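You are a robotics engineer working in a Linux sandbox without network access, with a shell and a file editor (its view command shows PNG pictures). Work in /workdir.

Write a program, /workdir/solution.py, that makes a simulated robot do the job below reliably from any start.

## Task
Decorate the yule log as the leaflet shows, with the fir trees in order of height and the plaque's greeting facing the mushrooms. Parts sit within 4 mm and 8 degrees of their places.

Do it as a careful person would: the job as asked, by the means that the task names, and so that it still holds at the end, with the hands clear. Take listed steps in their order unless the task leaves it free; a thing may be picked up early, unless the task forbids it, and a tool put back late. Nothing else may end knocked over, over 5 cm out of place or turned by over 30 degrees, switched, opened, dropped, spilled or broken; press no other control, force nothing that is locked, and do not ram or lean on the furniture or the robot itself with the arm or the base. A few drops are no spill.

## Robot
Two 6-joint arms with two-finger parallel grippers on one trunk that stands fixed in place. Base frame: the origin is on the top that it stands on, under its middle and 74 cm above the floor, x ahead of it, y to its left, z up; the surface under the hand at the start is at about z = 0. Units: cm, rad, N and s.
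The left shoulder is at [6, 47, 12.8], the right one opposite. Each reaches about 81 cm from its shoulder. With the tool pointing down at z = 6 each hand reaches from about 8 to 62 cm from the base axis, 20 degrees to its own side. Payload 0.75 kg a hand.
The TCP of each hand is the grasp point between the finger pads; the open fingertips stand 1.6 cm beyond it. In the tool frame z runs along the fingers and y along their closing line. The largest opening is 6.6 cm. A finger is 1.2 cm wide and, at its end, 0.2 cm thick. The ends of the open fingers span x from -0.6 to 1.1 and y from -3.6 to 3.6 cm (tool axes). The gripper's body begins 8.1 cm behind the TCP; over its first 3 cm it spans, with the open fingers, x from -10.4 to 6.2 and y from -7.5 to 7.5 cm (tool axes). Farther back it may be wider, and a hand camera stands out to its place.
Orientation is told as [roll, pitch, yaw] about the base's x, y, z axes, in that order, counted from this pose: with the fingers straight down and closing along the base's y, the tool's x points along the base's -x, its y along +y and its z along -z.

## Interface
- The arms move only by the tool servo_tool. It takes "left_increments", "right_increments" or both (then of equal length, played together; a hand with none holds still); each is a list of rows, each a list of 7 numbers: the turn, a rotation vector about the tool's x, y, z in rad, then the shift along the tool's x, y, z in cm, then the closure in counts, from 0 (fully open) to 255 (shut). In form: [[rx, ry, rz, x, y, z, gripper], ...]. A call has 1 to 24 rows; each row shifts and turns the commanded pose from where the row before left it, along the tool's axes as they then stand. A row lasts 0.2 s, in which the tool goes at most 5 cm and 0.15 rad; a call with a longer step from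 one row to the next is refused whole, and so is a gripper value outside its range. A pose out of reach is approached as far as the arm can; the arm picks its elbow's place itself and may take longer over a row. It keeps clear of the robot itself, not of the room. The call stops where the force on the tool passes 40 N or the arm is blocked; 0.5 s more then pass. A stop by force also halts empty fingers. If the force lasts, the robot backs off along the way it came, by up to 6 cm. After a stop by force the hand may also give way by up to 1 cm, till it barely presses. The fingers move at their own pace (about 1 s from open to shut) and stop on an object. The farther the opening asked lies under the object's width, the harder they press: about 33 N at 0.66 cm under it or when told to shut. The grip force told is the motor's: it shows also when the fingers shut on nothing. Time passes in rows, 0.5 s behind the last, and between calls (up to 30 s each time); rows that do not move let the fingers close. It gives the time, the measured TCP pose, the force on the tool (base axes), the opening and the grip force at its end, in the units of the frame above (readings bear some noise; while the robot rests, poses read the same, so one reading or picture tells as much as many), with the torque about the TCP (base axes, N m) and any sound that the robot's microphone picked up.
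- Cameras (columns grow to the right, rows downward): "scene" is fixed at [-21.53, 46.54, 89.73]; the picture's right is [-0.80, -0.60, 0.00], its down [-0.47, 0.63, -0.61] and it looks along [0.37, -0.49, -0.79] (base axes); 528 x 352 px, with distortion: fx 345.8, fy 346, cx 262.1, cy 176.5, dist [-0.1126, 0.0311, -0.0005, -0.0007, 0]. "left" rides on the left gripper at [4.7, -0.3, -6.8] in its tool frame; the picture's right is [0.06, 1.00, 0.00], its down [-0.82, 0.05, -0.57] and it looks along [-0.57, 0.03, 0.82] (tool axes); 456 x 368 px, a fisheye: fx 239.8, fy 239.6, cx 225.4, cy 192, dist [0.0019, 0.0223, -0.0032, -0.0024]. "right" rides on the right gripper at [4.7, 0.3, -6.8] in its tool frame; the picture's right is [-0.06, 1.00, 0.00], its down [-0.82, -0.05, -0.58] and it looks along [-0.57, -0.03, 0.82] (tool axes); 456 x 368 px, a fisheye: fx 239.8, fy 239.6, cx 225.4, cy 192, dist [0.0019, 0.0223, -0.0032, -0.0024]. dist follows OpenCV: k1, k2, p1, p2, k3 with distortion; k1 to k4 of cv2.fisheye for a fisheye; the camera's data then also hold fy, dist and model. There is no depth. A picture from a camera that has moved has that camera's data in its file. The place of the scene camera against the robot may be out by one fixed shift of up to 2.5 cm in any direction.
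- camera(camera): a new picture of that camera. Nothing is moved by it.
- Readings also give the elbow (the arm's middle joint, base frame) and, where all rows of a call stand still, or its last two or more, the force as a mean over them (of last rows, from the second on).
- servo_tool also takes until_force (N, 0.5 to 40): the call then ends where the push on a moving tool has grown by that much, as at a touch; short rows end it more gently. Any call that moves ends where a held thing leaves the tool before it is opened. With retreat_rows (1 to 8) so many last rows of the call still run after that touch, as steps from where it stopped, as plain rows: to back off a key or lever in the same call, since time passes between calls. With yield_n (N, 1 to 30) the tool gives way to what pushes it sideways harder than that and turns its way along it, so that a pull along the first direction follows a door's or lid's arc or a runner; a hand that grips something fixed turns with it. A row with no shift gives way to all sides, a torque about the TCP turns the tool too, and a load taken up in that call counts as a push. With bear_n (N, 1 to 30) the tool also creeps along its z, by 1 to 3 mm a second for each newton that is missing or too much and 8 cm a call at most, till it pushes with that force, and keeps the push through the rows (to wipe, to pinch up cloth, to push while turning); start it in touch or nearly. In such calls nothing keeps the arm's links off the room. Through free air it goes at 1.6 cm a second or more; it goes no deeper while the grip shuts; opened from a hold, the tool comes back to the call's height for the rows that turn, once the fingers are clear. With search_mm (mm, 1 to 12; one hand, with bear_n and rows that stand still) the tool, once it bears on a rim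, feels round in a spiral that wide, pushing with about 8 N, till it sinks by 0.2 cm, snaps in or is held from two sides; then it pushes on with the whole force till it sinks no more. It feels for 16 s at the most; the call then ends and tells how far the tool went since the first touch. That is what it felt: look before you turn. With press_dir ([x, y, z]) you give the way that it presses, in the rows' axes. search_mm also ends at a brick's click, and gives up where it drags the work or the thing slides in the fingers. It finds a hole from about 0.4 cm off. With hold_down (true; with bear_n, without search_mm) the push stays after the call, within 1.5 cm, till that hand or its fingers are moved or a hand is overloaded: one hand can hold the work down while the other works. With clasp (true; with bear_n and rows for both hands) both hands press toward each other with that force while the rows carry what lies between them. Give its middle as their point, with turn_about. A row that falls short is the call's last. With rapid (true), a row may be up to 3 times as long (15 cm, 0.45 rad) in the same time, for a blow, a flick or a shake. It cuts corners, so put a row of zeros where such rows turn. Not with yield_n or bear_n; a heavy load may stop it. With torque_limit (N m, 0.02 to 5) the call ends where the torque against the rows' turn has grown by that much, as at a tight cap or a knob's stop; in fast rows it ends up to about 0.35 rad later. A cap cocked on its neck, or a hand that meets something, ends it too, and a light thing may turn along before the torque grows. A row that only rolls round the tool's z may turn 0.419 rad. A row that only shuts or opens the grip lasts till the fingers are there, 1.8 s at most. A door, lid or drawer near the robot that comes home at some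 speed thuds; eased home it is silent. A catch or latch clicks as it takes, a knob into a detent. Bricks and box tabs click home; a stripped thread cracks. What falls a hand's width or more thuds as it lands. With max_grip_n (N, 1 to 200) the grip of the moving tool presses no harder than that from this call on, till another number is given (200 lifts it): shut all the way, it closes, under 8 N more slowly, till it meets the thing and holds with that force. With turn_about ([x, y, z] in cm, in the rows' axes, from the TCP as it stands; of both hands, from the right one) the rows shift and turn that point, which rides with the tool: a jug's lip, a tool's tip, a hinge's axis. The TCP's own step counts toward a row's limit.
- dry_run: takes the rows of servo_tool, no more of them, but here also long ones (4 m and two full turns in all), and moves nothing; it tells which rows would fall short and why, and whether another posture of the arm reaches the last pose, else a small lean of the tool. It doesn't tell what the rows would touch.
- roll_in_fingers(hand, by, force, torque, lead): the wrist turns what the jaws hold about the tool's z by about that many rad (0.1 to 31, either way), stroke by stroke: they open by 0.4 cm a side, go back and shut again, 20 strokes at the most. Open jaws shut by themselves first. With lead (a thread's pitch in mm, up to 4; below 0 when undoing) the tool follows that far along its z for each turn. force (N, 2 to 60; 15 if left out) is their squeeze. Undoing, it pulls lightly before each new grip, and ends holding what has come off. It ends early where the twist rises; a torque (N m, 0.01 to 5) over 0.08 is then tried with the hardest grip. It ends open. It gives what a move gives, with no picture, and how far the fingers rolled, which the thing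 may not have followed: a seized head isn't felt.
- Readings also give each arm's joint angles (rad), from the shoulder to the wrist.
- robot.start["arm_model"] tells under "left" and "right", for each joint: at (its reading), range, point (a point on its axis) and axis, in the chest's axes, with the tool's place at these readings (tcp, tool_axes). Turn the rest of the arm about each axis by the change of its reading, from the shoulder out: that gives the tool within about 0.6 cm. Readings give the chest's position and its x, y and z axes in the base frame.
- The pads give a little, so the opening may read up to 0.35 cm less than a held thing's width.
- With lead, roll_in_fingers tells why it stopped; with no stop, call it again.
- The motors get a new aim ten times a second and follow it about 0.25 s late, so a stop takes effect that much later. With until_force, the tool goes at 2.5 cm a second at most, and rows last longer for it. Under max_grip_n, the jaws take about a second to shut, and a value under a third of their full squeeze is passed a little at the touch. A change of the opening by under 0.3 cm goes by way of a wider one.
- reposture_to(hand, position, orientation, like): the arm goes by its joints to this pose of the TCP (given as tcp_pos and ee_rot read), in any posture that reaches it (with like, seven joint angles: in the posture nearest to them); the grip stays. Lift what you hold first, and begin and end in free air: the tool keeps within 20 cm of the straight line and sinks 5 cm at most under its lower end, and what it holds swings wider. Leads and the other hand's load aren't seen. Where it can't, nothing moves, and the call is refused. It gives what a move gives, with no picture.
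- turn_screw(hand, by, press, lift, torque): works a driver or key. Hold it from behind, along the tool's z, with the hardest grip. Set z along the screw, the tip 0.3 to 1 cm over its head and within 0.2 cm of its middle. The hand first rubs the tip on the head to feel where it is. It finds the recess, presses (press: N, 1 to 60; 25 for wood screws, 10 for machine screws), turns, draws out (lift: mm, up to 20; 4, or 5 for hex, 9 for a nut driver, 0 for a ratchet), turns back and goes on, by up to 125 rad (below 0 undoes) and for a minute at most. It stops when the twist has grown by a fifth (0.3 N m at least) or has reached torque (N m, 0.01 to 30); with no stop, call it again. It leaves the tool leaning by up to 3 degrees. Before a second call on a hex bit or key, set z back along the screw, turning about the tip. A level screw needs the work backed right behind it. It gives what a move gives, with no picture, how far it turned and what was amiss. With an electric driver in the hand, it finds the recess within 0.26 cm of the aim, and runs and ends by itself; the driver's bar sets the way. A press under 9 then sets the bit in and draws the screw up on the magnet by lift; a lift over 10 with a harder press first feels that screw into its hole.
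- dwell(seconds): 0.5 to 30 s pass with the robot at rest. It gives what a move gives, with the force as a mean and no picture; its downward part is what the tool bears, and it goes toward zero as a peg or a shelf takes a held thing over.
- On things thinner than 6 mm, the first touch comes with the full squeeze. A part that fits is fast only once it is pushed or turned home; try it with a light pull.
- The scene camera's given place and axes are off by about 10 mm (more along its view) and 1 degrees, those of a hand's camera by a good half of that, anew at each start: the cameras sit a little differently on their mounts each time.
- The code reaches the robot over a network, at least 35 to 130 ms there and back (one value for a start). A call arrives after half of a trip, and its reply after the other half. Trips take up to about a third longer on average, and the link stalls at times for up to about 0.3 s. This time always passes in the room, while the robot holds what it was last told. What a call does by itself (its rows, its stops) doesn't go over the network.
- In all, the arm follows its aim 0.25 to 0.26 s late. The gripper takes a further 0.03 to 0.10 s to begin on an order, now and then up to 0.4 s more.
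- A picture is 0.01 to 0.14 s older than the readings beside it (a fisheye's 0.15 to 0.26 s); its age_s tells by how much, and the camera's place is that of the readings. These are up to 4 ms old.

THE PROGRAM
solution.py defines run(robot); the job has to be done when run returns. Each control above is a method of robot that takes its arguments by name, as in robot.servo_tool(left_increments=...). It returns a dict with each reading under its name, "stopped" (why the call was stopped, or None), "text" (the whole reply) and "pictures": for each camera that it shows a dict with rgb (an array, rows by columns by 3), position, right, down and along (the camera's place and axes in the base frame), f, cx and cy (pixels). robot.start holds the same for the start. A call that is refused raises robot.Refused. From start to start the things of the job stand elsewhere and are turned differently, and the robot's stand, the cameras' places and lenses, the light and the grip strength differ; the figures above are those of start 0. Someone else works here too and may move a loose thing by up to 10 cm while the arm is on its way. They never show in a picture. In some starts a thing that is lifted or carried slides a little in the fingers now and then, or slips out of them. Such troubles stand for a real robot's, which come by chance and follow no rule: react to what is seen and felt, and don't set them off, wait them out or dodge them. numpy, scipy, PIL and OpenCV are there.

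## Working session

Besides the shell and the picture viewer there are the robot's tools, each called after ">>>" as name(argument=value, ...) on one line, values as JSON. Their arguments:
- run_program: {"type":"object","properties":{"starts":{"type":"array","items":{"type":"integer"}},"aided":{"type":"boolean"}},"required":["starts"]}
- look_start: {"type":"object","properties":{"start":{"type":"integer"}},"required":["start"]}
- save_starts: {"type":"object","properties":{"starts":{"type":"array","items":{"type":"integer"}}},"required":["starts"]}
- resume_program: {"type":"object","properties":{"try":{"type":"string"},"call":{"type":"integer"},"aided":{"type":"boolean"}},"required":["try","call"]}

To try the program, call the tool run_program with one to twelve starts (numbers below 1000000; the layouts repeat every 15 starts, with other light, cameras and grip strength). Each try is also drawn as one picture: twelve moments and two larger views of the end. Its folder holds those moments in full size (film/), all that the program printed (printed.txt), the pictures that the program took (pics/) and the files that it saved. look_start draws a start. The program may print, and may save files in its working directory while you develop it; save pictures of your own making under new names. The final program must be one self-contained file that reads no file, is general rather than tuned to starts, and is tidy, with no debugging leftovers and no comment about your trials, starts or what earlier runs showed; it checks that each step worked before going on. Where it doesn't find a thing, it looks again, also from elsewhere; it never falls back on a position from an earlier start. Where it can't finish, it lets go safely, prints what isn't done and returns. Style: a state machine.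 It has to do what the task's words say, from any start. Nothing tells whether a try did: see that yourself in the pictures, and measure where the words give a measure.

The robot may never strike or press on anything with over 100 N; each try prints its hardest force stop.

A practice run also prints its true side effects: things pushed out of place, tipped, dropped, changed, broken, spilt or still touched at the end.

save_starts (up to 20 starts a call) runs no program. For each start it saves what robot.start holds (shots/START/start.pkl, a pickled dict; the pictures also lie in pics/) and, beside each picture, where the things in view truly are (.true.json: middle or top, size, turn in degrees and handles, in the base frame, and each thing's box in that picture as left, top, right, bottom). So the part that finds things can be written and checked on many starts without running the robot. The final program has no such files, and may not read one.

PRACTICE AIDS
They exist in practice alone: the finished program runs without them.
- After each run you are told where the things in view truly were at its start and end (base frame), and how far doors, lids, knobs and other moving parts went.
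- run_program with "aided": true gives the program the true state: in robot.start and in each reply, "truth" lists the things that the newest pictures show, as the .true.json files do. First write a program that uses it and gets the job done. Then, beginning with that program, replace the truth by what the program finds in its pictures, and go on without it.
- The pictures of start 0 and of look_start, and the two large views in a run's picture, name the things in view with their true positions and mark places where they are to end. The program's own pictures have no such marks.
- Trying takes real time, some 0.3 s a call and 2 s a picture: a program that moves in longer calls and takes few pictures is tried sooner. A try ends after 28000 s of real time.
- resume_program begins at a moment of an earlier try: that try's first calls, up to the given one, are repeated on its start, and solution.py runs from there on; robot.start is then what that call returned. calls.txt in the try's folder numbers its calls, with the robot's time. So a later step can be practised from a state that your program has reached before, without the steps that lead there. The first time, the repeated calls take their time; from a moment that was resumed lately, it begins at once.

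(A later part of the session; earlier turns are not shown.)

```bash
cd /workdir && cat src/10_geometry.py src/15_shapes.py src/20_arm.py
```

```text
"""Decorates the yule log: end plates, fir trees, plaque, mushroom stems, mushroom caps.

Lengths are in cm and angles in rad unless a name says degrees. A pose is a 4 x 4 matrix.
"""
import contextlib
import itertools

import cv2
import numpy as np
from scipy.optimize import least_squares
from scipy.sparse.csgraph import dijkstra
from scipy.spatial import ConvexHull
from scipy.spatial.transform import Rotation


class Trouble(Exception):
    """A step did not work; the state machine decides what follows."""


# ---------------------------------------------------------------- poses

TOOL_DOWN = np.diag([-1.0, 1.0, -1.0, 1.0])
UP = np.array([0.0, 0.0, 1.0])


def pose(shift=(0, 0, 0), turn=(0, 0, 0)):
    T = np.eye(4)
    T[:3, :3] = cv2.Rodrigues(np.array(turn, float))[0]
    T[:3, 3] = shift
    return T


def flat_pose(x, y, yaw=0.0, z=0.0):
    return pose((x, y, z), (0, 0, yaw))


def from_twist(v):
    return pose(v[:3], v[3:6])


def to_twist(T):
    return np.r_[T[:3, 3], Rotation.from_matrix(T[:3, :3]).as_rotvec()]


def inverse(T):
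    out = np.eye(4)
    out[:3, :3] = T[:3, :3].T
    out[:3, 3] = -T[:3, :3].T @ T[:3, 3]
    return out


def apply(T, points):
    return np.asarray(points, float) @ T[:3, :3].T + T[:3, 3]


def shifted(T, by):
    out = T.copy()
    out[:3, 3] += by
    return out


def yaw_of(T):
    return np.arctan2(T[1, 0], T[0, 0])


def lean_of(T):
    return np.arccos(np.clip(T[2, 2], -1, 1))


def wrap(angle):
    return (angle + np.pi) % (2 * np.pi) - np.pi


def unit(v):
    v = np.asarray(v, float)
    return v / (np.linalg.norm(v, axis=-1, keepdims=True) + 1e-12)


def variances(deviations):
    return np.diag(np.square(deviations))


def tool_pose(point, heading_deg, tilt_deg=0.0):
    """Fingers down and leaning by tilt towards the heading, the way that the camera looks."""
    heading, tilt = np.radians([heading_deg, tilt_deg])
    return pose(point, (0, 0, heading)) @ pose(turn=(0, -tilt, 0)) @ TOOL_DOWN


# ---------------------------------------------------------------- shapes

class Solid:
    """A convex piece of a thing. Its colour names the layer of a picture in which its outline shows."""

    def __init__(self, corners, colour=None):
        self.corners, self.colour = np.array(corners, float), colour
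        hull = ConvexHull(self.corners)
        self.planes = np.unique(hull.equations.round(5), axis=0)
        self.middle = (self.corners.min(axis=0) + self.corners.max(axis=0)) / 2
        self.radius = np.linalg.norm(self.corners - self.middle, axis=1).max()
        edges = [(*np.delete(hull.simplices[face], k), face, other)
                 for face, row in enumerate(hull.neighbors) for k, other in enumerate(row)
                 if face < other and hull.equations[face, :3] @ hull.equations[other, :3] < 0.99999]
        edges = np.array(edges)
        self.ends, self.sides = edges[:, :2], hull.equations[edges[:, 2:]]
        self.triangles = self.corners[hull.simplices]

    def distance(self, points):
        return (points @ self.planes[:, :3].T + self.planes[:, 3]).max(axis=-1)

    def depth(self, eye, rays):
        """How far along each unit ray the solid is met; infinite where it is missed."""
        out = np.full(len(rays), np.inf)
        near = np.linalg.norm(np.cross(rays, self.middle - eye), axis=1) < self.radius
        if near.any():
            slope = rays[near] @ self.planes[:, :3].T + 1e-12
            reach = -(self.planes[:, :3] @ eye + self.planes[:, 3]) / slope
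            enter = np.where(slope < 0, reach, 0).max(axis=1)
            leave = np.where(slope > 0, reach, np.inf).min(axis=1)
            out[near] = np.where(enter < leave, enter, np.inf)
        return out

    def outline(self, eye, spacing):
        """Points on the outline seen from the eye, that angle apart, with tangents and outward directions."""
        facing = self.sides[..., :3] @ eye + self.sides[..., 3] > 0
        chosen = np.flatnonzero(facing[:, 0] != facing[:, 1])
        a, b = self.corners[self.ends[chosen, 0]], self.corners[self.ends[chosen, 1]]
        spans = np.linalg.norm(unit(a - eye) - unit(b - eye), axis=1) + 1e-9
        marks = np.arange(spacing / 2, spans.sum(), spacing)
        k = np.searchsorted(np.cumsum(spans), marks)
        share = ((np.cumsum(spans)[k] - marks) / spans[k])[:, None]
        weight = share * np.linalg.norm(a[k] - eye, axis=1, keepdims=True)
        share = weight / (weight + (1 - share) * np.linalg.norm(b[k] - eye, axis=1, keepdims=True))
        points = a[k] + share * (b[k] - a[k])
        return points, unit(b[k] - a[k]), points - self.middle


def box(x, y, z, colour=None):
    """Each of x, y and z is a (low, high) pair, or a half width."""
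    return Solid(list(itertools.product(*[v if np.ndim(v) else (-v, v) for v in (x, y, z)])), colour)


def lathe(profile, colour=None, at=(0, 0), sides=32):
    """A round solid from (radius, height) pairs."""
    turn = np.arange(sides) * 2 * np.pi / sides
    return Solid([(at[0] + r * np.cos(a), at[1] + r * np.sin(a), z) for r, z in profile for a in turn], colour)


def line_marks(a, b, count, outward, colour):
    a, b = np.array(a, float), np.array(b, float)
    return [(a + (b - a) * (k + 0.5) / count, unit(b - a), outward, colour) for k in range(count)]


def circle_marks(centre, radius, count, sign, colour):
    turn = np.arange(count) * 2 * np.pi / count
    ways = np.c_[np.cos(turn), np.sin(turn), 0 * turn]
    return [(centre + radius * way, np.cross(UP, way), sign * way, colour) for way in ways]


class Shape:
    """Solids as they look, marks (edges drawn on them) and the bulk that a hand keeps clear of."""

    def __init__(self, kind, solids, marks=(), bulk=None):
        self.kind, self.solids = kind, solids
        self.marks = [np.array(column) for column in zip(*marks)]
        self.bulk = solids if bulk is None else bulk
        corners = np.vstack([solid.corners for solid in solids])
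        self.height = corners[:, 2].max()
        self.radius = np.abs(corners[:, 0]).max()
        self.colour = solids[0].colour
        self.centre = (corners.min(axis=0) + corners.max(axis=0)) / 2
        self.extent = np.linalg.norm(corners - self.centre, axis=1).max()

    def skin(self, spacing):
        """Points all over the bulk, about that far apart."""
        points = [solid.corners for solid in self.bulk]
        for triangle in np.concatenate([solid.triangles for solid in self.bulk]):
            count = int(2 * np.linalg.norm(np.ptp(triangle, axis=0)) / spacing) + 1
            shares = [(i, j, count - i - j) for i in range(count + 1) for j in range(count + 1 - i)]
            points.append(np.array(shares) @ triangle / count)
        points = np.vstack(points)
        return points[np.unique(np.round(points / spacing), axis=0, return_index=True)[1]]


class Thing:
    def __init__(self, shape, at=None):
        self.shape, self.pose = shape, np.eye(4) if at is None else at

    @property
    def middle(self):
        return apply(self.pose, [0, 0, self.shape.height / 2])

    def distance(self, points):
        local = apply(inverse(self.pose), points)
        return np.min([solid.distance(local) for solid in self.shape.bulk], axis=0)


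# The log's frame lies under the middle of its board, with the mushrooms' rings towards -x.
BOARD_TOP, LOG_TOP, LOG_X, LOG_END = 0.8, 7.6, 2.58, 12.52
HOLES_Y, SLOT_Y, GROOVE_Y = (9.33, 4.21, -0.31), -7.24, 12.87
RINGS, RING_TOP = ((-5.03, 8.515), (-5.335, 2.5), (-5.035, -8.52)), 1.36


def log_shape():
    bend = np.linspace(0, np.pi / 2, 9)
    section = [(side * (1.18 + 2.82 * np.cos(a)), LOG_TOP - 2.82 + 2.82 * np.sin(a)) for side in (-1, 1) for a in bend]
    section += [(-4.0, BOARD_TOP), (4.0, BOARD_TOP)]
    solids = [Solid([(x * (8 - bevel), y * (16 - bevel), z) for x in (-1, 1) for y in (-1, 1)
                     for bevel, z in ((0.1, 0), (0, 0.1), (0, 0.7), (0.1, BOARD_TOP))], "gold"),
              Solid([(LOG_X + x, y, z) for x, z in section for y in (-LOG_END, LOG_END)], "not gold")]
    marks = []
    for side in (-1, 1):
        solids.append(box((LOG_X - 4.69, LOG_X + 4.69), sorted((side * 13.21, side * 13.9)), (BOARD_TOP, 2.04), "not gold"))
        solids += [box(sorted((LOG_X + way * 4.1, LOG_X + way * 4.69)), sorted((side * 12.17, side * 13.21)),
                       (BOARD_TOP, 2.04), "not gold") for way in (-1, 1)]
        for x, way in ((0.685, side), (0.364, -side)):
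            marks += line_marks((LOG_X + side * x, SLOT_Y - 3, LOG_TOP), (LOG_X + side * x, SLOT_Y + 3, LOG_TOP),
                                10, (way, 0, 0), "white")
        marks += [mark for way in (-1, 1) for mark in 2 * line_marks(
            (LOG_X + way * 0.4, SLOT_Y + side * 3.19, LOG_TOP), (LOG_X + way * 0.66, SLOT_Y + side * 3.19, LOG_TOP),
            1, (0, side, 0), "white")]
    for y in HOLES_Y:
        marks += circle_marks((LOG_X, y, LOG_TOP), 0.835, 20, 1, "white")
        marks += circle_marks((LOG_X, y, LOG_TOP), 0.455, 10, -1, "white")
    bulk = solids + [lathe([(1.55, BOARD_TOP), (1.55, RING_TOP)], at=at, sides=12) for at in RINGS]
    for (x, y), begin in itertools.product(RINGS, np.arange(16) * np.pi / 8):
        solids.append(Solid([(x + r * np.cos(begin + k * np.pi / 16), y + r * np.sin(begin + k * np.pi / 16), z)
                             for r, k in ((1.145, 0), (1.145, 2), (1.547, 0), (1.547, 1), (1.547, 2))
                             for z in (BOARD_TOP, RING_TOP)], "not gold"))
    return Shape("log", solids, marks, bulk)


def flat_shape(kind, half, half_thickness, height, colour):
    """A hand sees it edge on, so its corners are marked: they tell how it lies between the fingers."""
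    marks = [mark for side in (-1, 1) for z, way, layer in ((0, -1, colour), (height, 1, "any"))
             for mark in line_marks((side * half, -half_thickness / 2, z), (side * half, half_thickness / 2, z),
                                    12, (side, 0, way), layer)]
    return Shape(kind, [box(half, half_thickness, (0, height), colour)], marks)


def tree_shape(tiers):
    radii, levels = 0.435 + 0.327 * np.arange(tiers)[::-1], PEG + 0.93 * np.arange(tiers + 1)
    solids = [lathe([(r - 0.11, low), (r - 0.03, low + 0.03), (r, low + 0.11), (r, high - 0.11), (r - 0.03, high - 0.03),
                     (r - 0.11, high)], "green") for r, low, high in zip(radii, levels, levels[1:])]
    solids.append(lathe([(0.15, 0), (0.33, 0.35), (0.33, PEG)], "peg", sides=16))
    return Shape("tree", solids, bulk=[lathe([(radii[0], PEG), (radii[0], levels[1]), (0.44, levels[-1])], sides=12),
                                       solids[-1]])


PEG = 2.73
LOG = log_shape()
PLATE = flat_shape("plate", 4.0, 0.3, 8.0, "brown")
PLAQUE = flat_shape("plaque", 3.05, 0.25, 4.2, "ivory")
TREES = [tree_shape(tiers) for tiers in (6, 5, 4)]
STEM = Shape("stem", [lathe([(0.93, 0), (1.04, 0.15), (1.04, 1.63), (0.51, 2.54)], "cream"),
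                      lathe([(0.51, 2.54), (0.51, 3.13), (0.42, 3.28)], "cream", sides=16)])
CAP = Shape("cap", [lathe([(1.67, 0), (1.7, 0.1), (1.7, 0.88), (1.44, 1.41), (0.8, 1.8)], "red")])
RACK_PITCH, RACK_FLOOR, BLOCK_PITCH = 5.5, 0.6, 6.6
RACK = Shape("rack", [box(4.5, 8.0, (0, RACK_FLOOR), "pale")]
             + [box(4.0, (k * RACK_PITCH - 0.85, k * RACK_PITCH + 0.85), (RACK_FLOOR, 1.8), "pale") for k in (-1, 0, 1)])
BLOCK = Shape("block", [box(3.0, 9.5, (0, 3.0), "wood")])
LEAFLET = Shape("leaflet", [Solid([(x + back, y, z) for x, z in ((0, 0), (7.7, 29)) for back in (0, 0.5) for y in (-21, 21)]),
                            box((0, 13.6), 21, (0, 0.4))],
                line_marks((0, -20.5, 0), (0, 20.5, 0), 40, (-1, 0, 0), "pale")
                + [mark for side in (-1, 1) for a, b in (((0.1, 0.4), (2.15, 8)), ((0.5, 0.2), (13, 0.2)))
                   for mark in line_marks((a[0], 21 * side, a[1]), (b[0], 21 * side, b[1]), 14, (0, side, 0), "pale")])

# A finger in the tool's frame, y counted outward from its pad: the wedge, then the root.
FINGER_TIP = np.array([0.32, 0.0, 1.6])
FINGER_WAIST = [(1.8, 0.3, -3), (1.8, 2.35, -3), (-2.0, 0.4, -3), (-2.0, 2.5, -3)]
FINGER_PIECES = [FINGER_WAIST + list(itertools.product((-0.18, 0.82), (0, 0.2), (1.62,))),
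                 FINGER_WAIST + [(2.7, 0.5, -4), (2.7, 2.9, -4), (-3.0, 0.6, -4.5), (-3.0, 2.9, -4.5),
                                 (2.2, 0.5, -6.3), (2.2, 3, -6.3), (-2.6, 0.6, -7), (-2.6, 3, -7)]]
FINGERS = {side: Shape("finger", [Solid(np.multiply(piece, (1, side, 1))) for piece in FINGER_PIECES])
           for side in (-1, 1)}
PALM = Shape("palm", [box((-3.0, 2.6), 7.8, (-9.6, -6.9)), box(3.7, 3.5, (-13.5, -8.3)),
                      lathe([(4.3, -22.5), (4.3, -13)], sides=12), box((-11.9, -3.5), 2.6, (-13.6, -9)),
                      box((2.5, 6.3), 1.2, (-8.9, -6.7))])


def fingers_of(tool, gap):
    return [Thing(shape, tool @ pose((0, side * gap / 2, 0))) for side, shape in FINGERS.items()]


def finger_edges(gap):
    """The sharp edges of the open fingers, by which a camera's place on the hand is found."""
    marks = []
    for side in (-1, 1):
        def at(x, y, z):
            return x, side * (gap / 2 + y), z
        marks += line_marks(at(0.833, 0.237, 1.414), at(1.430, 1.569, -1.591), 16, (1, side, 0), "dark")
        marks += line_marks(at(-0.280, 0.017, 1.295), at(-2.388, 0.605, -4.512), 24, (0, -side, 0), "dark")
        marks += line_marks(at(0.666, 0.013, 1.605), at(-0.034, 0.013, 1.601), 6, (0, -side, 0), "dark")
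    return Shape("finger edges", [box(0.01, 0.01, 0.01)], marks)


# ---------------------------------------------------------------- the arms

JOINTS, BENDS = [0, 1, 3, 4, 5, 6], [1, 2, 4]
FULL_GAP = 6.6
ROW_SHIFT, ROW_TURN, ROWS_PER_CALL = 4.0, 0.13, 24
JOINT_STEP = 0.6e-3


class Chain:
    """Kinematics of one arm, with its calibration: six joint offsets and three sags."""

    def __init__(self, start, name):
        model = start["arm_model"][name]
        chest = np.array(start["chest position"])
        self.home = np.array(model["at"])[JOINTS]
        self.limits = np.array(model["range"])[JOINTS]
        self.points = np.array(model["point"])[JOINTS] + chest
        self.axes = unit(np.array(model["axis"])[JOINTS])
        self.tool = pose(chest + model["tcp"], Rotation.from_matrix(np.transpose(model["tool_axes"])).as_rotvec())
        self.calibration = np.zeros(9)

    def frames(self, q):
        """The tool's pose, and each joint's axis and point, at the joint angles q."""
        T, link = np.eye(4), np.eye(4)
        axes, points = np.empty((6, 3)), np.empty((6, 3))
        for i in range(6):
            axes[i] = T[:3, :3] @ self.axes[i]
            points[i] = T[:3, :3] @ self.points[i] + T[:3, 3]
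            link[:3, :3] = cv2.Rodrigues(self.axes[i] * (q[i] - self.home[i]))[0]
            link[:3, 3] = self.points[i] - link[:3, :3] @ self.points[i]
            T = T @ link
        return T @ self.tool, axes, points

    def read_pose(self, q):
        return self.frames(q)[0]

    def burdens(self, q):
        """The moments, in kg m, of the arm's weight about the shoulder, the elbow and the wrist."""
        T, axes, points = self.frames(q)
        masses = ((0.8, points[2]), (0.6, points[4]), (1.0, T[:3, 3] - 12 * T[:3, 2]))
        levers = np.array([sum(mass * (at - points[joint]) for mass, at in masses[k:]) for k, joint in enumerate(BENDS)])
        return (axes[BENDS, 0] * levers[:, 1] - axes[BENDS, 1] * levers[:, 0]) / 100

    def errors(self, q, calibration=None):
        """How far the joints truly stand from their readings q."""
        calibration = self.calibration if calibration is None else calibration
        out = calibration[:6].copy()
        out[BENDS] -= calibration[6:] * self.burdens(q)
        return out

    def true_pose(self, q, calibration=None):
        return self.read_pose(q + self.errors(q, calibration))

    def solve(self, goal, q):
        """Joint angles near q that read as the goal, or None."""
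        q = np.array(q, float)
        weight = np.array([1, 1, 1, 20, 20, 20.0])
        for _ in range(40):
            T, axes, points = self.frames(q)
            miss = weight * np.r_[goal[:3, 3] - T[:3, 3], cv2.Rodrigues(goal[:3, :3] @ T[:3, :3].T)[0].ravel()]
            if np.abs(miss).max() < 1e-3:
                return q
            J = np.vstack([np.cross(axes, T[:3, 3] - points).T, axes.T]) * weight[:, None]
            step = np.linalg.solve(J.T @ J + 0.05 * np.eye(6), J.T @ miss)
            q += step * min(1.0, 0.4 / np.abs(step).max())
        return None

    def solve_true(self, goal, q):
        """Joint readings near q at which the tool truly is at the goal, or None."""
        true = self.solve(goal, q)
        return None if true is None else true - self.errors(true - self.calibration[:6])

    def posture(self, goal):
        """Joint readings for the goal with the elbow up and the wrist bent down, or None."""
        wrist = goal[:3, 3] - 20 * goal[:3, 2] - self.points[1]
        if np.linalg.norm(wrist) > 60:
            return None
        home = self.points[4] - self.points[1]
        waist = self.home[0] + self.axes[0, 2] * wrap(np.arctan2(wrist[1], wrist[0]) - np.arctan2(home[1], home[0]))
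        q = np.array([waist, 0.0, 1.7, 0.0, 1.3, 0.0])
        T, axes, _ = self.frames(q)
        q[5] = np.arctan2(np.cross(T[:3, 1], goal[:3, 1]) @ axes[5], T[:3, 1] @ goal[:3, 1])
        q = self.solve_true(goal, q)
        if q is None:
            return None
        q[5] = wrap(q[5])
        return q if self.allows(q) and q[4] > 0.3 else None

    def allows(self, q, margin=0.06):
        return bool(np.all(q > self.limits[:, 0] + margin) and np.all(q < self.limits[:, 1] - margin) and q[2] > 0.38)


class Friction:
    """By how much each joint's aim must lead it: a bias, and a lag in the way that it moves. A Kalman filter."""

    LAG = np.array([1.8, 16.5, 6.0, 2.3, 4.0, 2.0]) * 1e-3
    SPREAD = np.array([(4, 6, 4, 4, 4, 4), (0.5, 3, 1.5, 0.7, 1, 0.7)]).T * 1e-3
    DRIFT = np.array([(1.5, 1.5, 1.5, 4, 3, 3), (0, 0.3, 0, 0, 0, 0)]).T * 1e-3
    NOISE = 2.5e-3

    def __init__(self, chain):
        self.chain = chain
        self.state = np.c_[np.zeros(6), self.LAG]
        self.doubt = np.square(self.SPREAD)[:, None] * np.eye(2)

    def aim(self, q, way):
        """The aim that brings the joints to q, each moving in its way (1 or -1), or lets them rest there (0)."""
        aim = q + self.state[:, 0] + way * self.state[:, 1]
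        aim[1] += (0.026 - 0.009 * way[1]) * (self.chain.burdens(q)[0] + 0.7)
        return aim

    def learn(self, way, shortfall, travel):
        self.doubt += travel * np.square(self.DRIFT)[:, None] * np.eye(2)
        surprise = np.clip(shortfall, -self.LAG - 8e-3, self.LAG + 8e-3)
        for joint in np.flatnonzero(way):
            shows = np.array([1, way[joint]])
            gain = self.doubt[joint] @ shows / (shows @ self.doubt[joint] @ shows + self.NOISE ** 2)
            self.state[joint] += gain * surprise[joint]
            self.doubt[joint] -= np.outer(gain, shows @ self.doubt[joint])


class Arm:
    """Moves one arm to true poses, making up for the friction and softness of its joints."""

    def __init__(self, robot, name):
        self.robot, self.name = robot, name
        self.chain = Chain(robot.start, name)
        self.friction = Friction(self.chain)
        self.q = self.chain.home.copy()
        self.take(robot.start)
        self.aim = self.q.copy()
        self.closure = 0

    def take(self, reply):
        read = pose(reply[self.name + "_tcp_pos"], Rotation.from_euler("xyz", reply[self.name + "_ee_rot"]).as_rotvec())
        angles = np.array(reply[self.name + "_joint angles"])[JOINTS]
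        q = self.chain.solve(read @ TOOL_DOWN, angles)
        self.q = angles if q is None else q
        self.gap = reply[self.name + "_finger_gap"]

    @property
    def pose(self):
        return self.chain.true_pose(self.q)

    def line(self, goal, end=None, start=None, step=ROW_SHIFT):
        """Joint readings along a straight line to the goal; end is its posture where that is far off."""
        q = self.q if start is None else start
        end = self.chain.solve_true(goal, q) if end is None else end
        if end is None or not self.chain.allows(end, 0.02):
            return None
        first, origin = q, self.chain.true_pose(q)[:3, 3]
        count = int(np.ceil(max(np.linalg.norm(goal[:3, 3] - origin) / step, np.abs(end - q).max() / 0.2, 1)))
        path = []
        for share in np.arange(1, count) / count:
            T = self.chain.true_pose(first + share * (end - first))
            T[:3, 3] = origin + share * (goal[:3, 3] - origin)
            q = self.chain.solve_true(T, first + share * (end - first))
            if q is None or not self.chain.allows(q, 0.02):
                return None
            path.append(q)
        return path + [end]

    def rows(self, aims):
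        """Rows of servo_tool that lead from the present aim through the given ones."""
        rows, last = [], self.aim
        for aim in aims:
            for pieces in range(1, 40):
                poses = [self.chain.read_pose(last + (aim - last) * k / pieces) for k in range(pieces + 1)]
                steps = np.array([to_twist(inverse(a) @ b) for a, b in zip(poses, poses[1:])])
                if (np.linalg.norm(steps[:, :3], axis=1).max() < 4.9
                        and np.linalg.norm(steps[:, 3:], axis=1).max() < ROW_TURN):
                    break
            rows += [[*map(float, s[3:]), *map(float, s[:3]), self.closure] for s in steps]
            last = aim
        return rows

    def send(self, aims, **options):
        rows = self.rows(aims)
        for k in range(0, len(rows), ROWS_PER_CALL):
            reply = self.robot.servo_tool(**{self.name + "_increments": rows[k:k + ROWS_PER_CALL]}, **options)
            self.take(reply)
            if reply["stopped"] or "out of reach" in reply["text"]:
                self.aim, self.friction = self.q.copy(), Friction(self.chain)
                raise Trouble(f"the {self.name} arm was stopped: {reply['stopped'] or 'out of reach'}")
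        self.aim = aims[-1]

    def follow(self, path, free=True):
        """Goes through the joint readings of a path. In free air the joints' friction is learnt from it.

        The aims first take up the friction, and let go of it at the end, so that the arm does not creep on.
        """
        ways, way, last, start = [], np.zeros(6), self.q, self.q
        for q in path:
            moves = np.abs(q - last) > JOINT_STEP
            way, last = np.where(moves, np.sign(q - last), way), np.where(moves, q, last)
            ways.append(way)
        aims = [self.friction.aim(q, way) for q, way in zip(path, ways)]
        self.send([self.friction.aim(start, 0.7 * ways[0]), *aims, *3 * aims[-1:], self.friction.aim(path[-1], 0 * way)])
        if not free:
            return
        if np.linalg.norm(self.chain.read_pose(path[-1])[:3, 3] - self.chain.read_pose(self.q)[:3, 3]) > 2.2:
            raise Trouble(f"the {self.name} arm fell short")
        self.friction.learn(way, path[-1] - self.q, np.abs(self.q - start).max())

    def go(self, goal, step=ROW_SHIFT, free=True):
        path = self.line(goal, step=step)
        if path is None:
            raise Trouble(f"the {self.name} arm cannot reach its goal")
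        self.follow(path, free)

    def settle(self, goal, within=0.12, tries=4):
        """Goes to the goal and corrects until the readings are that near to it."""
        for _ in range(tries):
            miss = to_twist(inverse(goal) @ self.pose)
            if np.linalg.norm(miss[:3]) < within and np.linalg.norm(miss[3:]) < 0.012 + within / 20:
                return
            self.go(goal, step=2.0)

    def set_gap(self, gap, **options):
        self.closure = int(round(255 * np.clip(1 - gap / FULL_GAP, 0, 1)))
        self.send([self.aim], **options)
```

```bash
cd /workdir && cat src/28_colour.py src/30_vision.py src/35_finding.py
```

```text
# ---------------------------------------------------------------- colours

TABLE_GREY = 100.0


def ramp(values, low, high):
    return np.clip((values - low) / (high - low), 0, 1)


def colour_layer(rgb, colour):
    """For each pixel of a balanced picture, from 0 to 1, how much it has that colour."""
    red, green, blue = np.log(rgb + 8).transpose(2, 0, 1)
    warm, yellow, light = red - green, green - blue, rgb.mean(axis=2) / TABLE_GREY
    if colour in ("gold", "not gold"):
        gold = ramp(yellow - warm + 0.3 * ramp(light, 1.4, 1.9), 0.1, 0.45) * ramp(yellow, 0.04, 0.1)
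        return gold if colour == "gold" else 1 - gold * ramp(green, 2.7, 4.9)
    return {
        "any": lambda: 0 * light,
        "dark": lambda: ramp(rgb.max(axis=2) / TABLE_GREY, 0.8, 0.45),
        "white": lambda: ramp(rgb[..., 1] / TABLE_GREY, 0.4, 1.6),
        "peg": lambda: ramp(rgb[..., 1] / TABLE_GREY, 0.35, 0.8),
        "green": lambda: ramp(-warm, 0.08, 0.35),
        "red": lambda: ramp(warm - 0.5 * yellow, 0.15, 0.55) * ramp(rgb[..., 0] / TABLE_GREY, 0.2, 0.45),
        "pale": lambda: ramp(yellow, 0.03, 0.07) * ramp(yellow, 0.45, 0.3) * ramp(warm, 0.24, 0.16) * ramp(light, 0.5, 0.8),
        "cream": lambda: ramp(yellow, 0.04, 0.11) * ramp(yellow, 0.45, 0.3) * ramp(warm, 0.24, 0.16) * ramp(light, 0.15, 0.3),
        "ivory": lambda: ramp(yellow, 0.12, 0.2) * ramp(yellow, 0.5, 0.35) * ramp(warm, 0.26, 0.18) * ramp(light, 0.45, 0.75),
        "brown": lambda: ramp(warm, 0.12, 0.26) * ramp(yellow - warm, 0.5, 0.3) * ramp(warm - yellow, 0.5, 0.3),
        "wood": lambda: ramp(warm, 0.1, 0.2) * ramp(warm, 0.45, 0.33) * ramp(yellow, 0.2, 0.32) * ramp(yellow, 0.7, 0.55),
    }[colour]()


# ---------------------------------------------------------------- seeing

class Picture:
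    """A picture of a hand's camera, with the colours balanced so that the table is grey."""

    def __init__(self, data, eye, q, gap):
        self.eye, self.q, self.gap = eye, q, gap
        self.raw = data["rgb"].astype(np.float32)
        self.focal, self.centre = np.array([data["f"], data["fy"]]), np.array([data["cx"], data["cy"]])
        self.bend = np.r_[1.0, data["dist"]]
        self.size = np.array(self.raw.shape[1::-1])
        self.refresh()

    def refresh(self):
        """Takes up the camera's present calibration."""
        self.tool = self.eye.chain.true_pose(self.q)
        self.pose = self.tool @ self.eye.mount
        self.fingers = fingers_of(self.tool, self.gap)
        self.rgb = cv2.GaussianBlur(self.raw * self.eye.gain.astype(np.float32), (0, 0), 0.7)
        self.layers = {}

    def layer(self, colour):
        if colour not in self.layers:
            self.layers[colour] = colour_layer(self.rgb, colour).astype(np.float32)
        return self.layers[colour]

    def project(self, points):
        local = apply(inverse(self.pose), points)
        off = np.hypot(local[..., 0], local[..., 1]) + 1e-9
        angle = np.minimum(np.arctan2(off, local[..., 2]), 1.5)
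        scale = angle * np.polyval(self.bend[::-1], angle ** 2) / off
        return self.centre + self.focal * local[..., :2] * scale[..., None]

    def rays(self, pixels):
        flat = (np.asarray(pixels, float) - self.centre) / self.focal
        off = np.linalg.norm(flat, axis=-1, keepdims=True) + 1e-9
        angle = off
        for _ in range(6):
            angle = off / np.polyval(self.bend[::-1], angle ** 2)
        return np.concatenate([flat / off * np.sin(angle), np.cos(angle)], axis=-1) @ self.pose[:3, :3].T

    def on_level(self, pixels, height):
        rays = self.rays(pixels)
        return self.pose[:3, 3] + rays * ((height - self.pose[2, 3]) / np.minimum(rays[..., 2:], -1e-3))

    def shows(self, pixels, margin=4):
        inside = np.all((pixels > margin) & (pixels < self.size - 1 - margin), axis=-1)
        return inside & (np.linalg.norm(pixels - self.centre, axis=-1) < 250 - margin)

    def first_met(self, pixels, things):
        """The distance, the thing's number and the colour of what each pixel's ray meets first."""
        rays = self.rays(pixels)
        depth, owner = np.full(len(rays), np.inf), np.full(len(rays), -1)
        colour = np.full(len(rays), None)
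        for number, thing in enumerate(things):
            eye, local = apply(inverse(thing.pose), self.pose[:3, 3]), rays @ thing.pose[:3, :3]
            for solid in thing.shape.solids:
                met = solid.depth(eye, local)
                nearer = met < depth
                depth[nearer], owner[nearer], colour[nearer] = met[nearer], number, solid.colour
        return depth, owner, colour

    def sees(self, points, things=()):
        """Which points lie in the picture with nothing in front of them."""
        pixels = self.project(points)
        depth = self.first_met(pixels, [*self.fingers, *things])[0]
        return self.shows(pixels) & (depth > np.linalg.norm(points - self.pose[:3, 3], axis=1) - 0.2)


def sample(image, pixels):
    flat = pixels.reshape(-1, pixels.shape[-2], 2).astype(np.float32)
    values = cv2.remap(image, flat[..., 0], flat[..., 1], cv2.INTER_CUBIC, borderMode=cv2.BORDER_REPLICATE)
    return values.reshape(pixels.shape[:-1] + image.shape[2:])


class Edges:
    """The points on a thing's outline and marks that a picture should show, in the thing's frame."""

    def __init__(self, picture, thing, others=(), spacing=4.0, hidden=True, plain=False):
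        self.picture = picture
        eye = apply(inverse(thing.pose), picture.pose[:3, 3])
        parts = [(*solid.outline(eye, spacing / picture.focal[0]), solid.colour)
                 for solid in thing.shape.solids if solid.colour]
        parts = [(*part[:3], np.full(len(part[0]), part[3], object), np.ones(len(part[0]), bool)) for part in parts]
        if thing.shape.marks:
            parts.append((*thing.shape.marks, np.zeros(len(thing.shape.marks[0]), bool)))
        points, tangents, outward, colours, outline = (np.concatenate(column) for column in zip(*parts))
        pixels = picture.project(apply(thing.pose, points))
        along = picture.project(apply(thing.pose, points + 0.01 * tangents)) - pixels
        normals = unit(along[:, ::-1] * (1, -1))
        away = picture.project(apply(thing.pose, points + 0.01 * unit(outward))) - pixels
        normals *= np.sign((normals * away).sum(axis=1, keepdims=True))
        keep = picture.shows(pixels)
        if hidden and keep.any():
            k = np.flatnonzero(keep)
            things = [thing, *picture.fingers, *others]
            probes = np.concatenate([pixels[k] + by * normals[k] for by in (-1.5, 0.5, 3.0)])
            depth, owner, colour = (v.reshape(3, -1) for v in picture.first_met(probes, things))
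            distance = np.linalg.norm(points[k] - eye, axis=1)
            inside = (owner[0] == 0) & (colour[0] == colours[k])
            clear = np.all((depth[1:] > distance - np.where(owner[1:] == 0, 0.9, 0.1)) & (colour[1:] != colours[k]), axis=0)
            clear &= (colours[k] != "not gold") | (colour[2] == "gold")
            open_mark = np.all((depth > distance - 1.2) & ((owner == 0) | (depth > distance)), axis=0)
            keep[k] = np.where(outline[k], inside & clear, open_mark)
        self.points, self.colours = points[keep], np.where(plain, "any", colours[keep])
        self.pixels, self.normals = pixels[keep], normals[keep]
        self.distances = np.linalg.norm(self.points - eye, axis=1)

    def across(self, pixels):
        """Each point's own layer at the given pixels (points along the last axis but one)."""
        values = np.zeros(pixels.shape[:-1])
        for colour in set(self.colours):
            k = self.colours == colour
            values[..., k] = sample(self.picture.layer(colour), pixels[..., k, :])
        return values

    def measure(self, reach):
        """How many pixels outward, up to reach, each edge truly lies, and whether it was found."""
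        if not len(self.points):
            return np.zeros(0), np.zeros(0, bool)
        steps = np.arange(-reach - 3, reach + 3.01, 0.5)
        pixels = self.pixels + steps[:, None, None] * self.normals
        rgb, share = sample(self.picture.rgb, pixels), self.across(pixels)
        slope = np.linalg.norm(rgb[2:] - rgb[:-2], axis=-1)[3:-3]
        fall = np.maximum(share[:-8] - share[8:], share[2:-6] - share[6:-2]) + (self.colours == "any")
        steps = steps[4:-4]
        before, here, after = slope[:-2], slope[1:-1], slope[2:]
        good = (here >= before) & (here >= after) & (here > 2.5) & (fall[1:-1] > 0.25)
        score = good * fall[1:-1] * np.sqrt(here) * np.exp(-0.5 * (steps[1:-1, None] / reach) ** 2)
        best = score.argmax(axis=0), np.arange(len(self.points))
        bend = np.minimum(before[best] - 2 * here[best] + after[best], -1e-6)
        return steps[1:-1][best[0]] + 0.25 * (before[best] - after[best]) / bend, score[best] > 0

    def agreement(self, poses, slack):
        """For each pose of the thing, from -1 to 1, how well the colours change within slack of its edges."""
        if len(self.points) < 5:
            return np.zeros(len(poses))
        scores, by = [], np.maximum(2.0, 0.8 * slack * self.picture.focal[0] / self.distances)[:, None]
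        for chunk in np.array_split(poses, 1 + len(poses) // 2000):
            pixels = self.picture.project(np.einsum("kij,nj->kni", chunk[:, :3, :3], self.points) + chunk[:, None, :3, 3])
            fall = self.across(pixels - by * self.normals) - self.across(pixels + by * self.normals)
            scores.append((fall * self.picture.shows(pixels)).mean(axis=1))
        return np.concatenate(scores)


class Fit:
    """A thing's pose drawn onto its edges in a picture.

    spread says how far the pose may be from the given one, as six deviations or their covariance: shifts and
    turns along the axes of the pivot, which is the thing's own pose if none is given.
    A plain fit takes edges of any colour.
    """

    def __init__(self, picture, thing, spread, reaches=(8, 5, 3, 2), others=(), pivot=None, hidden=True, plain=False):
        self.picture, self.shape, self.others = picture, thing.shape, others
        self.pivot = thing.pose if pivot is None else pivot
        self.local = inverse(self.pivot) @ thing.pose
        stiffness = np.linalg.inv(spread if np.ndim(spread) == 2 else variances(spread))
        self.twist = np.zeros(6)
        for reach in reaches:
            edges = Edges(picture, Thing(thing.shape, self.moved(self.twist)), others, hidden=hidden, plain=plain)
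            offsets, found = edges.measure(reach)
            points, normals = edges.points[found], edges.normals[found]
            seen = edges.pixels[found] + offsets[found, None] * normals

            def misses(twist):
                return ((picture.project(apply(self.moved(twist), points)) - seen) * normals).sum(axis=1)

            miss = misses(self.twist)
            J = np.array([(misses(self.twist + 1e-5 * axis) - miss) / 1e-5 for axis in np.eye(6)]).T
            step = np.zeros(6)
            for scale in np.maximum(reach / np.array([1.0, 2.0, 3.0, 4.0]), 0.5):
                weight = 1 / (1 + ((miss + J @ step) / scale) ** 2) / (2 * scale) ** 2
                self.information = J.T @ (J * weight[:, None])
                self.doubt = np.linalg.inv(self.information + stiffness)
                step = -self.doubt @ (J.T @ (weight * miss) + stiffness @ self.twist)
            self.twist = self.twist + step
        self.pose = self.moved(self.twist)
        self.from_camera = inverse(picture.pose) @ self.pose
        self.expected = len(edges.points)
        self.matched = int((np.abs(miss + J @ step) < 1.3).sum())
        self.share = self.matched / max(self.expected, 1)

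    def moved(self, twist):
        return self.pivot @ from_twist(twist) @ self.local

    def holds(self, count=12, share=0.55):
        return self.matched >= count and self.share >= share

    def cover(self):
        """The share of the outline that lies on edges of any colour."""
        offsets, found = Edges(self.picture, Thing(self.shape, self.pose), self.others, plain=True).measure(2)
        return (found & (np.abs(offsets) < 1.3)).sum() / max(len(found), 1)


def fit_either(picture, thing, others, pivot, narrow, wide):
    """The fit, by colours or plain, that lies best on the edges; one in the wide spread has to be clearly better."""
    options = [(Fit(picture, thing, spread, reaches, others, pivot, plain=plain), handicap + 0.015 * plain)
               for spread, reaches, handicap in ((narrow, (7, 4, 3, 2), 0.0), (wide, (14, 10, 6, 4, 3, 2), 0.09))
               for plain in (False, True)]
    return max(options, key=lambda option: option[0].cover() - option[1])[0]


def slid(pictures, thing, reach, step, turns=(0.0,), others=()):
    """The pose, of those slid and turned on the table around the thing's, that suits the pictures best."""
    slides = np.arange(-reach, reach + 1e-6, step)
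    best, best_pose = -1.0, thing.pose
    for turn in turns:
        turned = Thing(thing.shape, pose(thing.pose[:3, 3], (0, 0, turn)) @ shifted(thing.pose, -thing.pose[:3, 3]))
        poses = np.array([shifted(turned.pose, (x, y, 0)) for x in slides for y in slides])
        scores = sum(Edges(picture, turned, others, spacing=6.0).agreement(poses, step) for picture in pictures)
        if scores.max() > best:
            best, best_pose = scores.max(), poses[scores.argmax()]
    return best_pose, best / len(pictures)


def blobs(picture, colour, height, level=0.5):
    """The patches of a colour, largest first, each as its points on the level of that height."""
    mask = cv2.morphologyEx((picture.layer(colour) > level).astype(np.uint8), cv2.MORPH_OPEN, np.ones((3, 3)))
    count, labels, stats, _ = cv2.connectedComponentsWithStats(mask)
    out = []
    for label in 1 + np.argsort(-stats[1:, cv2.CC_STAT_AREA]):
        if stats[label, cv2.CC_STAT_AREA] >= 20:
            out.append(picture.on_level(np.argwhere(labels == label)[:, ::-1], height))
    return out


class Eye:
    """A hand's camera: its place on the hand and its colour balance."""

    MOUNTS = {"left": [4.522, -0.289, -6.846, -0.4932, -0.4657, 1.4595],
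              "right": [4.532, 0.29, -6.85, -0.4741, -0.503, 1.574]}

    def __init__(self, name, chain):
        self.name, self.chain = name, chain
        self.mount = from_twist(self.MOUNTS[name])
        self.gain = np.ones(3)

    def calibrate(self, pictures):
        self.balance(pictures)
        self.find_mount(pictures)
        for picture in pictures:
            picture.refresh()

    def balance(self, pictures):
        """Takes the table, the commonest thing around the robot's foot, for grey."""
        floor = np.array([(x, y, 0) for x in range(0, 24) for y in range(-36, 37)], float)
        colours = np.vstack([sample(p.raw, p.project(floor[p.sees(floor)])[None])[0] for p in pictures
                             if p.sees(floor).any()])
        plain = colours[(np.ptp(colours, axis=1) < 0.25 * colours.max(axis=1)) & (colours.min(axis=1) > 45)]
        self.gain = TABLE_GREY / np.median(plain, axis=0)

    def find_mount(self, pictures):
        """Finds the camera's place on the hand from the open fingers' edges."""
        nominal = from_twist(self.MOUNTS[self.name])
        spread = np.array([0.4, 0.4, 0.5, 0.008, 0.008, 0.008])
        information, pull = np.diag(1 / spread ** 2), np.zeros(6)
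        fits = []
        for picture in pictures:
            self.mount = nominal
            picture.refresh()
            fingers = Thing(finger_edges(FULL_GAP), picture.tool)
            fits.append(Fit(picture, fingers, spread, (40, 30, 20, 12, 8, 5, 3, 2, 2), pivot=picture.pose, hidden=False))
        for fit in fits:
            if fit.matched > 0.8 * max(other.matched for other in fits):
                information += fit.information
                pull += (fit.information + np.diag(1 / spread ** 2)) @ fit.twist
        self.mount = nominal @ inverse(from_twist(np.linalg.solve(information, pull)))


# ---------------------------------------------------------------- finding things

TABLE_AREA = np.array([[-7.0, -56.0], [44.0, 56.0]])


def on_table(points):
    return np.all((points[..., :2] > TABLE_AREA[0]) & (points[..., :2] < TABLE_AREA[1]), axis=-1)


def upright(T, height=0.0):
    return flat_pose(T[0, 3], T[1, 3], yaw_of(T), height)


def search_log(picture, others=()):
    """The log's pose from one picture, with nothing known of its place."""
    gold = [points for points in blobs(picture, "gold", BOARD_TOP) if len(points) > 250 and on_table(points).all()]
    if not gold:
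        return None
    guess = Thing(LOG, flat_pose(*np.median(np.vstack(gold[:2]), axis=0)[:2] + (3, 0)))
    guess.pose, _ = slid([picture], guess, 12, 0.8, np.radians(np.arange(-24, 25, 4)), others)
    return refit_log(picture, guess.pose, 1.5, others)


def refit_log(picture, near, reach, others=()):
    """The log's fit with all six freedoms, as seen by a camera that may be some degrees out."""
    guess = Thing(LOG, near)
    guess.pose, _ = slid([picture], guess, reach, 0.3, np.radians(np.arange(-8, 9, 2)), others)
    fit = Fit(picture, guess, (2, 2, 1.5, 0.06, 0.06, 0.06), (10, 8, 6, 4, 3, 2, 2), others)
    return fit if fit.holds(80, 0.6) else None


def calibrate(sightings):
    """Finds the arms' joint offsets and sags, and the log's pose, from (picture, fit) pairs of the log."""
    chains = list({picture.eye.name: picture.eye.chain for picture, _ in sightings}.values())
    unexplained = np.diag(np.square([0.07, 0.07, 0.07, 0.003, 0.003, 0.003]))
    views = []
    for picture, fit in sightings:
        doubt = np.linalg.inv(fit.information + np.eye(6)) + unexplained
        views.append((picture, fit.from_camera, np.linalg.cholesky(np.linalg.inv(doubt)).T))
    spread = np.tile([0.035] * 6 + [0.015] * 3, len(chains))

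    def misses(v):
        out = [v[3:] / spread]
        for picture, seen, weight in views:
            k = 3 + 9 * chains.index(picture.eye.chain)
            tool = picture.eye.chain.true_pose(picture.q, v[k:k + 9])
            out.append(weight @ to_twist(inverse(tool @ picture.eye.mount @ seen) @ flat_pose(*v[:3])))
        return np.concatenate(out)

    first = sightings[0][1].pose
    best = least_squares(misses, np.r_[first[0, 3], first[1, 3], yaw_of(first), 0 * spread], loss="soft_l1", f_scale=2.0)
    for k, chain in enumerate(chains):
        chain.calibration = best.x[3 + 9 * k:12 + 9 * k]
    return flat_pose(*best.x[:3])


def sight_log(pictures):
    """(picture, fit) pairs for those pictures of one camera that show the log; each one improves the calibration."""
    first = next(((picture, fit) for picture in pictures if (fit := search_log(picture))), None)
    sightings = [first] if first else []
    for picture in pictures:
        if sightings and picture is not first[0]:
            near = calibrate(sightings)
            picture.refresh()
            if fit := refit_log(picture, near, 3.0):
                sightings.append((picture, fit))
    return sightings


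ON_TABLE = (0.6, 0.6, 0.12, 0.004, 0.004, 0.05)
IN_PLACE, OUT_OF_PLACE = (0.1, 0.1, 0.08, 0.015, 0.015, 0.015), (0.4, 0.4, 0.5, 0.12, 0.12, 0.08)


def refit(picture, thing, others, reach=0.0, spread=ON_TABLE, turns=(0.0,)):
    """The fit of a thing that rests about where it is thought to be."""
    near = slid([picture], thing, reach, 0.25, turns, others)[0] if reach else thing.pose
    return Fit(picture, Thing(thing.shape, near), spread, (6, 4, 3, 2), others)


def find_leaflet(pictures, log):
    """The leaflet stands behind the log; its foot and sides are searched for there."""
    guess = Thing(LEAFLET, log.pose @ pose((14, 0, 0)))
    for reach, step, turns in ((14, 1.0, np.arange(-12, 13, 3)), (4, 0.5, (-2, 0, 2)), (0.8, 0.2, (-1, 0, 1))):
        guess.pose, score = slid(pictures, guess, reach, step, np.radians(turns), [log])
    return guess if score > 0.12 else None


def free_of(point, things, margin=0.0):
    return bool(on_table(point)) and all(thing.distance(point) > margin for thing in things)


def find_holder(pictures, shape, others):
    """The rack or the block, by its colour and outline; it may be turned end for end."""
    best = None
    for picture in pictures:
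        for points in blobs(picture, shape.colour, shape.height)[:6]:
            points = points[on_table(points)][::3]
            for other in others:
                points = points[other.distance(points) > 0.5]
            if len(points) < 150:
                continue
            centre, sides, angle = cv2.minAreaRect(points[:, :2].astype(np.float32))
            if not (12 < max(sides) < 25 and 4.5 < min(sides) < 14):
                continue
            guess = Thing(shape, flat_pose(*centre, np.radians(angle + 90 * (sides[0] > sides[1]))))
            guess.pose, _ = slid([picture], guess, 2.4, 0.4, np.radians([-8, -4, 0, 4, 8]), others)
            fit = refit(picture, guess, others)
            if fit.holds(40, 0.45) and (best is None or fit.matched * fit.share > best.matched * best.share):
                best = fit
    return None if best is None else Thing(shape, upright(best.pose))


def find_in_holder(pictures, holder, shapes, pitch, floor, others):
    """Which of the shapes stands in which of a holder's three places, and just where."""
    places = [holder.pose @ pose((0, k * pitch, floor)) for k in (-1, 0, 1)]
    near = sorted(pictures, key=lambda p: -p.sees(np.array([T[:3, 3] for T in places]), others).sum()
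                  + np.linalg.norm(p.pose[:3, 3] - holder.middle) / 100)[:3]

    def arranged(order):
        return [Thing(shape, T) for shape, T in zip(order, places) if shape]

    def suits(things):
        return sum(slid([p], thing, 0.4, 0.2, others=[holder, *others, *(t for t in things if t is not thing)])[1]
                   for thing in things for p in near)

    things = max(map(arranged, set(itertools.permutations([*shapes, None, None, None][:3]))), key=suits)
    found = []
    for thing in things:
        rest = [holder, *others, *(t for t in things if t is not thing)]
        fit = max((refit(p, thing, rest, spread=(0.4, 0.25, 0.1, 0.004, 0.004, 0.02)) for p in near),
                  key=lambda f: f.matched * f.share)
        if fit.holds(10, 0.5):
            found.append(Thing(thing.shape, upright(fit.pose, floor)))
    return found


def find_standing(pictures, shape, others):
    """All things of a round shape that stand on the table."""
    fits = []
    for picture in pictures:
        for points in blobs(picture, shape.colour, shape.height / 2):
            middle = np.median(points, axis=0)
            size = np.percentile(np.linalg.norm(points - middle, axis=1), 90)
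            if not (0.5 * shape.radius < size < 2.2 * shape.radius and free_of(middle, others, 0.5)
                    and np.linalg.norm(middle - picture.pose[:3, 3]) < 50 and picture.sees(middle[None], others)[0]):
                continue
            fit = refit(picture, Thing(shape, flat_pose(*middle[:2])), others, reach=0.75)
            if fit.holds(10, 0.7):
                fits.append(fit)
    found = []
    for fit in sorted(fits, key=lambda f: -f.matched * f.share):
        if all(np.linalg.norm(fit.pose[:2, 3] - thing.pose[:2, 3]) > 1.8 * shape.radius for thing in found):
            found.append(Thing(shape, upright(fit.pose)))
    return found


def lettering(picture, plaque, side, others):
    """The area of one face of the plaque in the picture, and how much dark writing shows on it."""
    fit = refit(picture, plaque, others, 1.25)
    plaque = Thing(PLAQUE, fit.pose)
    face = apply(plaque.pose, [(x, side * 0.26, z) for x in np.linspace(-2.2, 2.2, 40) for z in np.linspace(1.7, 3.5, 16)])
    if not (fit.holds() and picture.sees(face[::13], [plaque, *others]).all()):
        return 0.0, 0.0
    pixels = picture.project(face)
    light = sample(picture.rgb[..., 1], pixels[None])[0].reshape(40, 16)
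    return cv2.contourArea(cv2.convexHull(pixels.astype(np.float32))), float(np.std(light / np.median(light, axis=0)))


def greeting_side(pictures, plaque, others):
    """Towards which of its own y directions the plaque's greeting faces (-1 or 1), or None if that doesn't show."""
    writing = {}
    for side in (-1, 1):
        area, contrast = max((lettering(picture, plaque, side, others) for picture in pictures
                              if side * apply(inverse(plaque.pose), picture.pose[:3, 3])[1] > 1), default=(0, 0))
        if area > 300:
            writing[side] = contrast
    if len(writing) == 1:
        writing[-next(iter(writing))] = 0.065
    if not writing or max(writing.values()) < 1.3 * min(writing.values()):
        return None
    return max(writing, key=writing.get)
```

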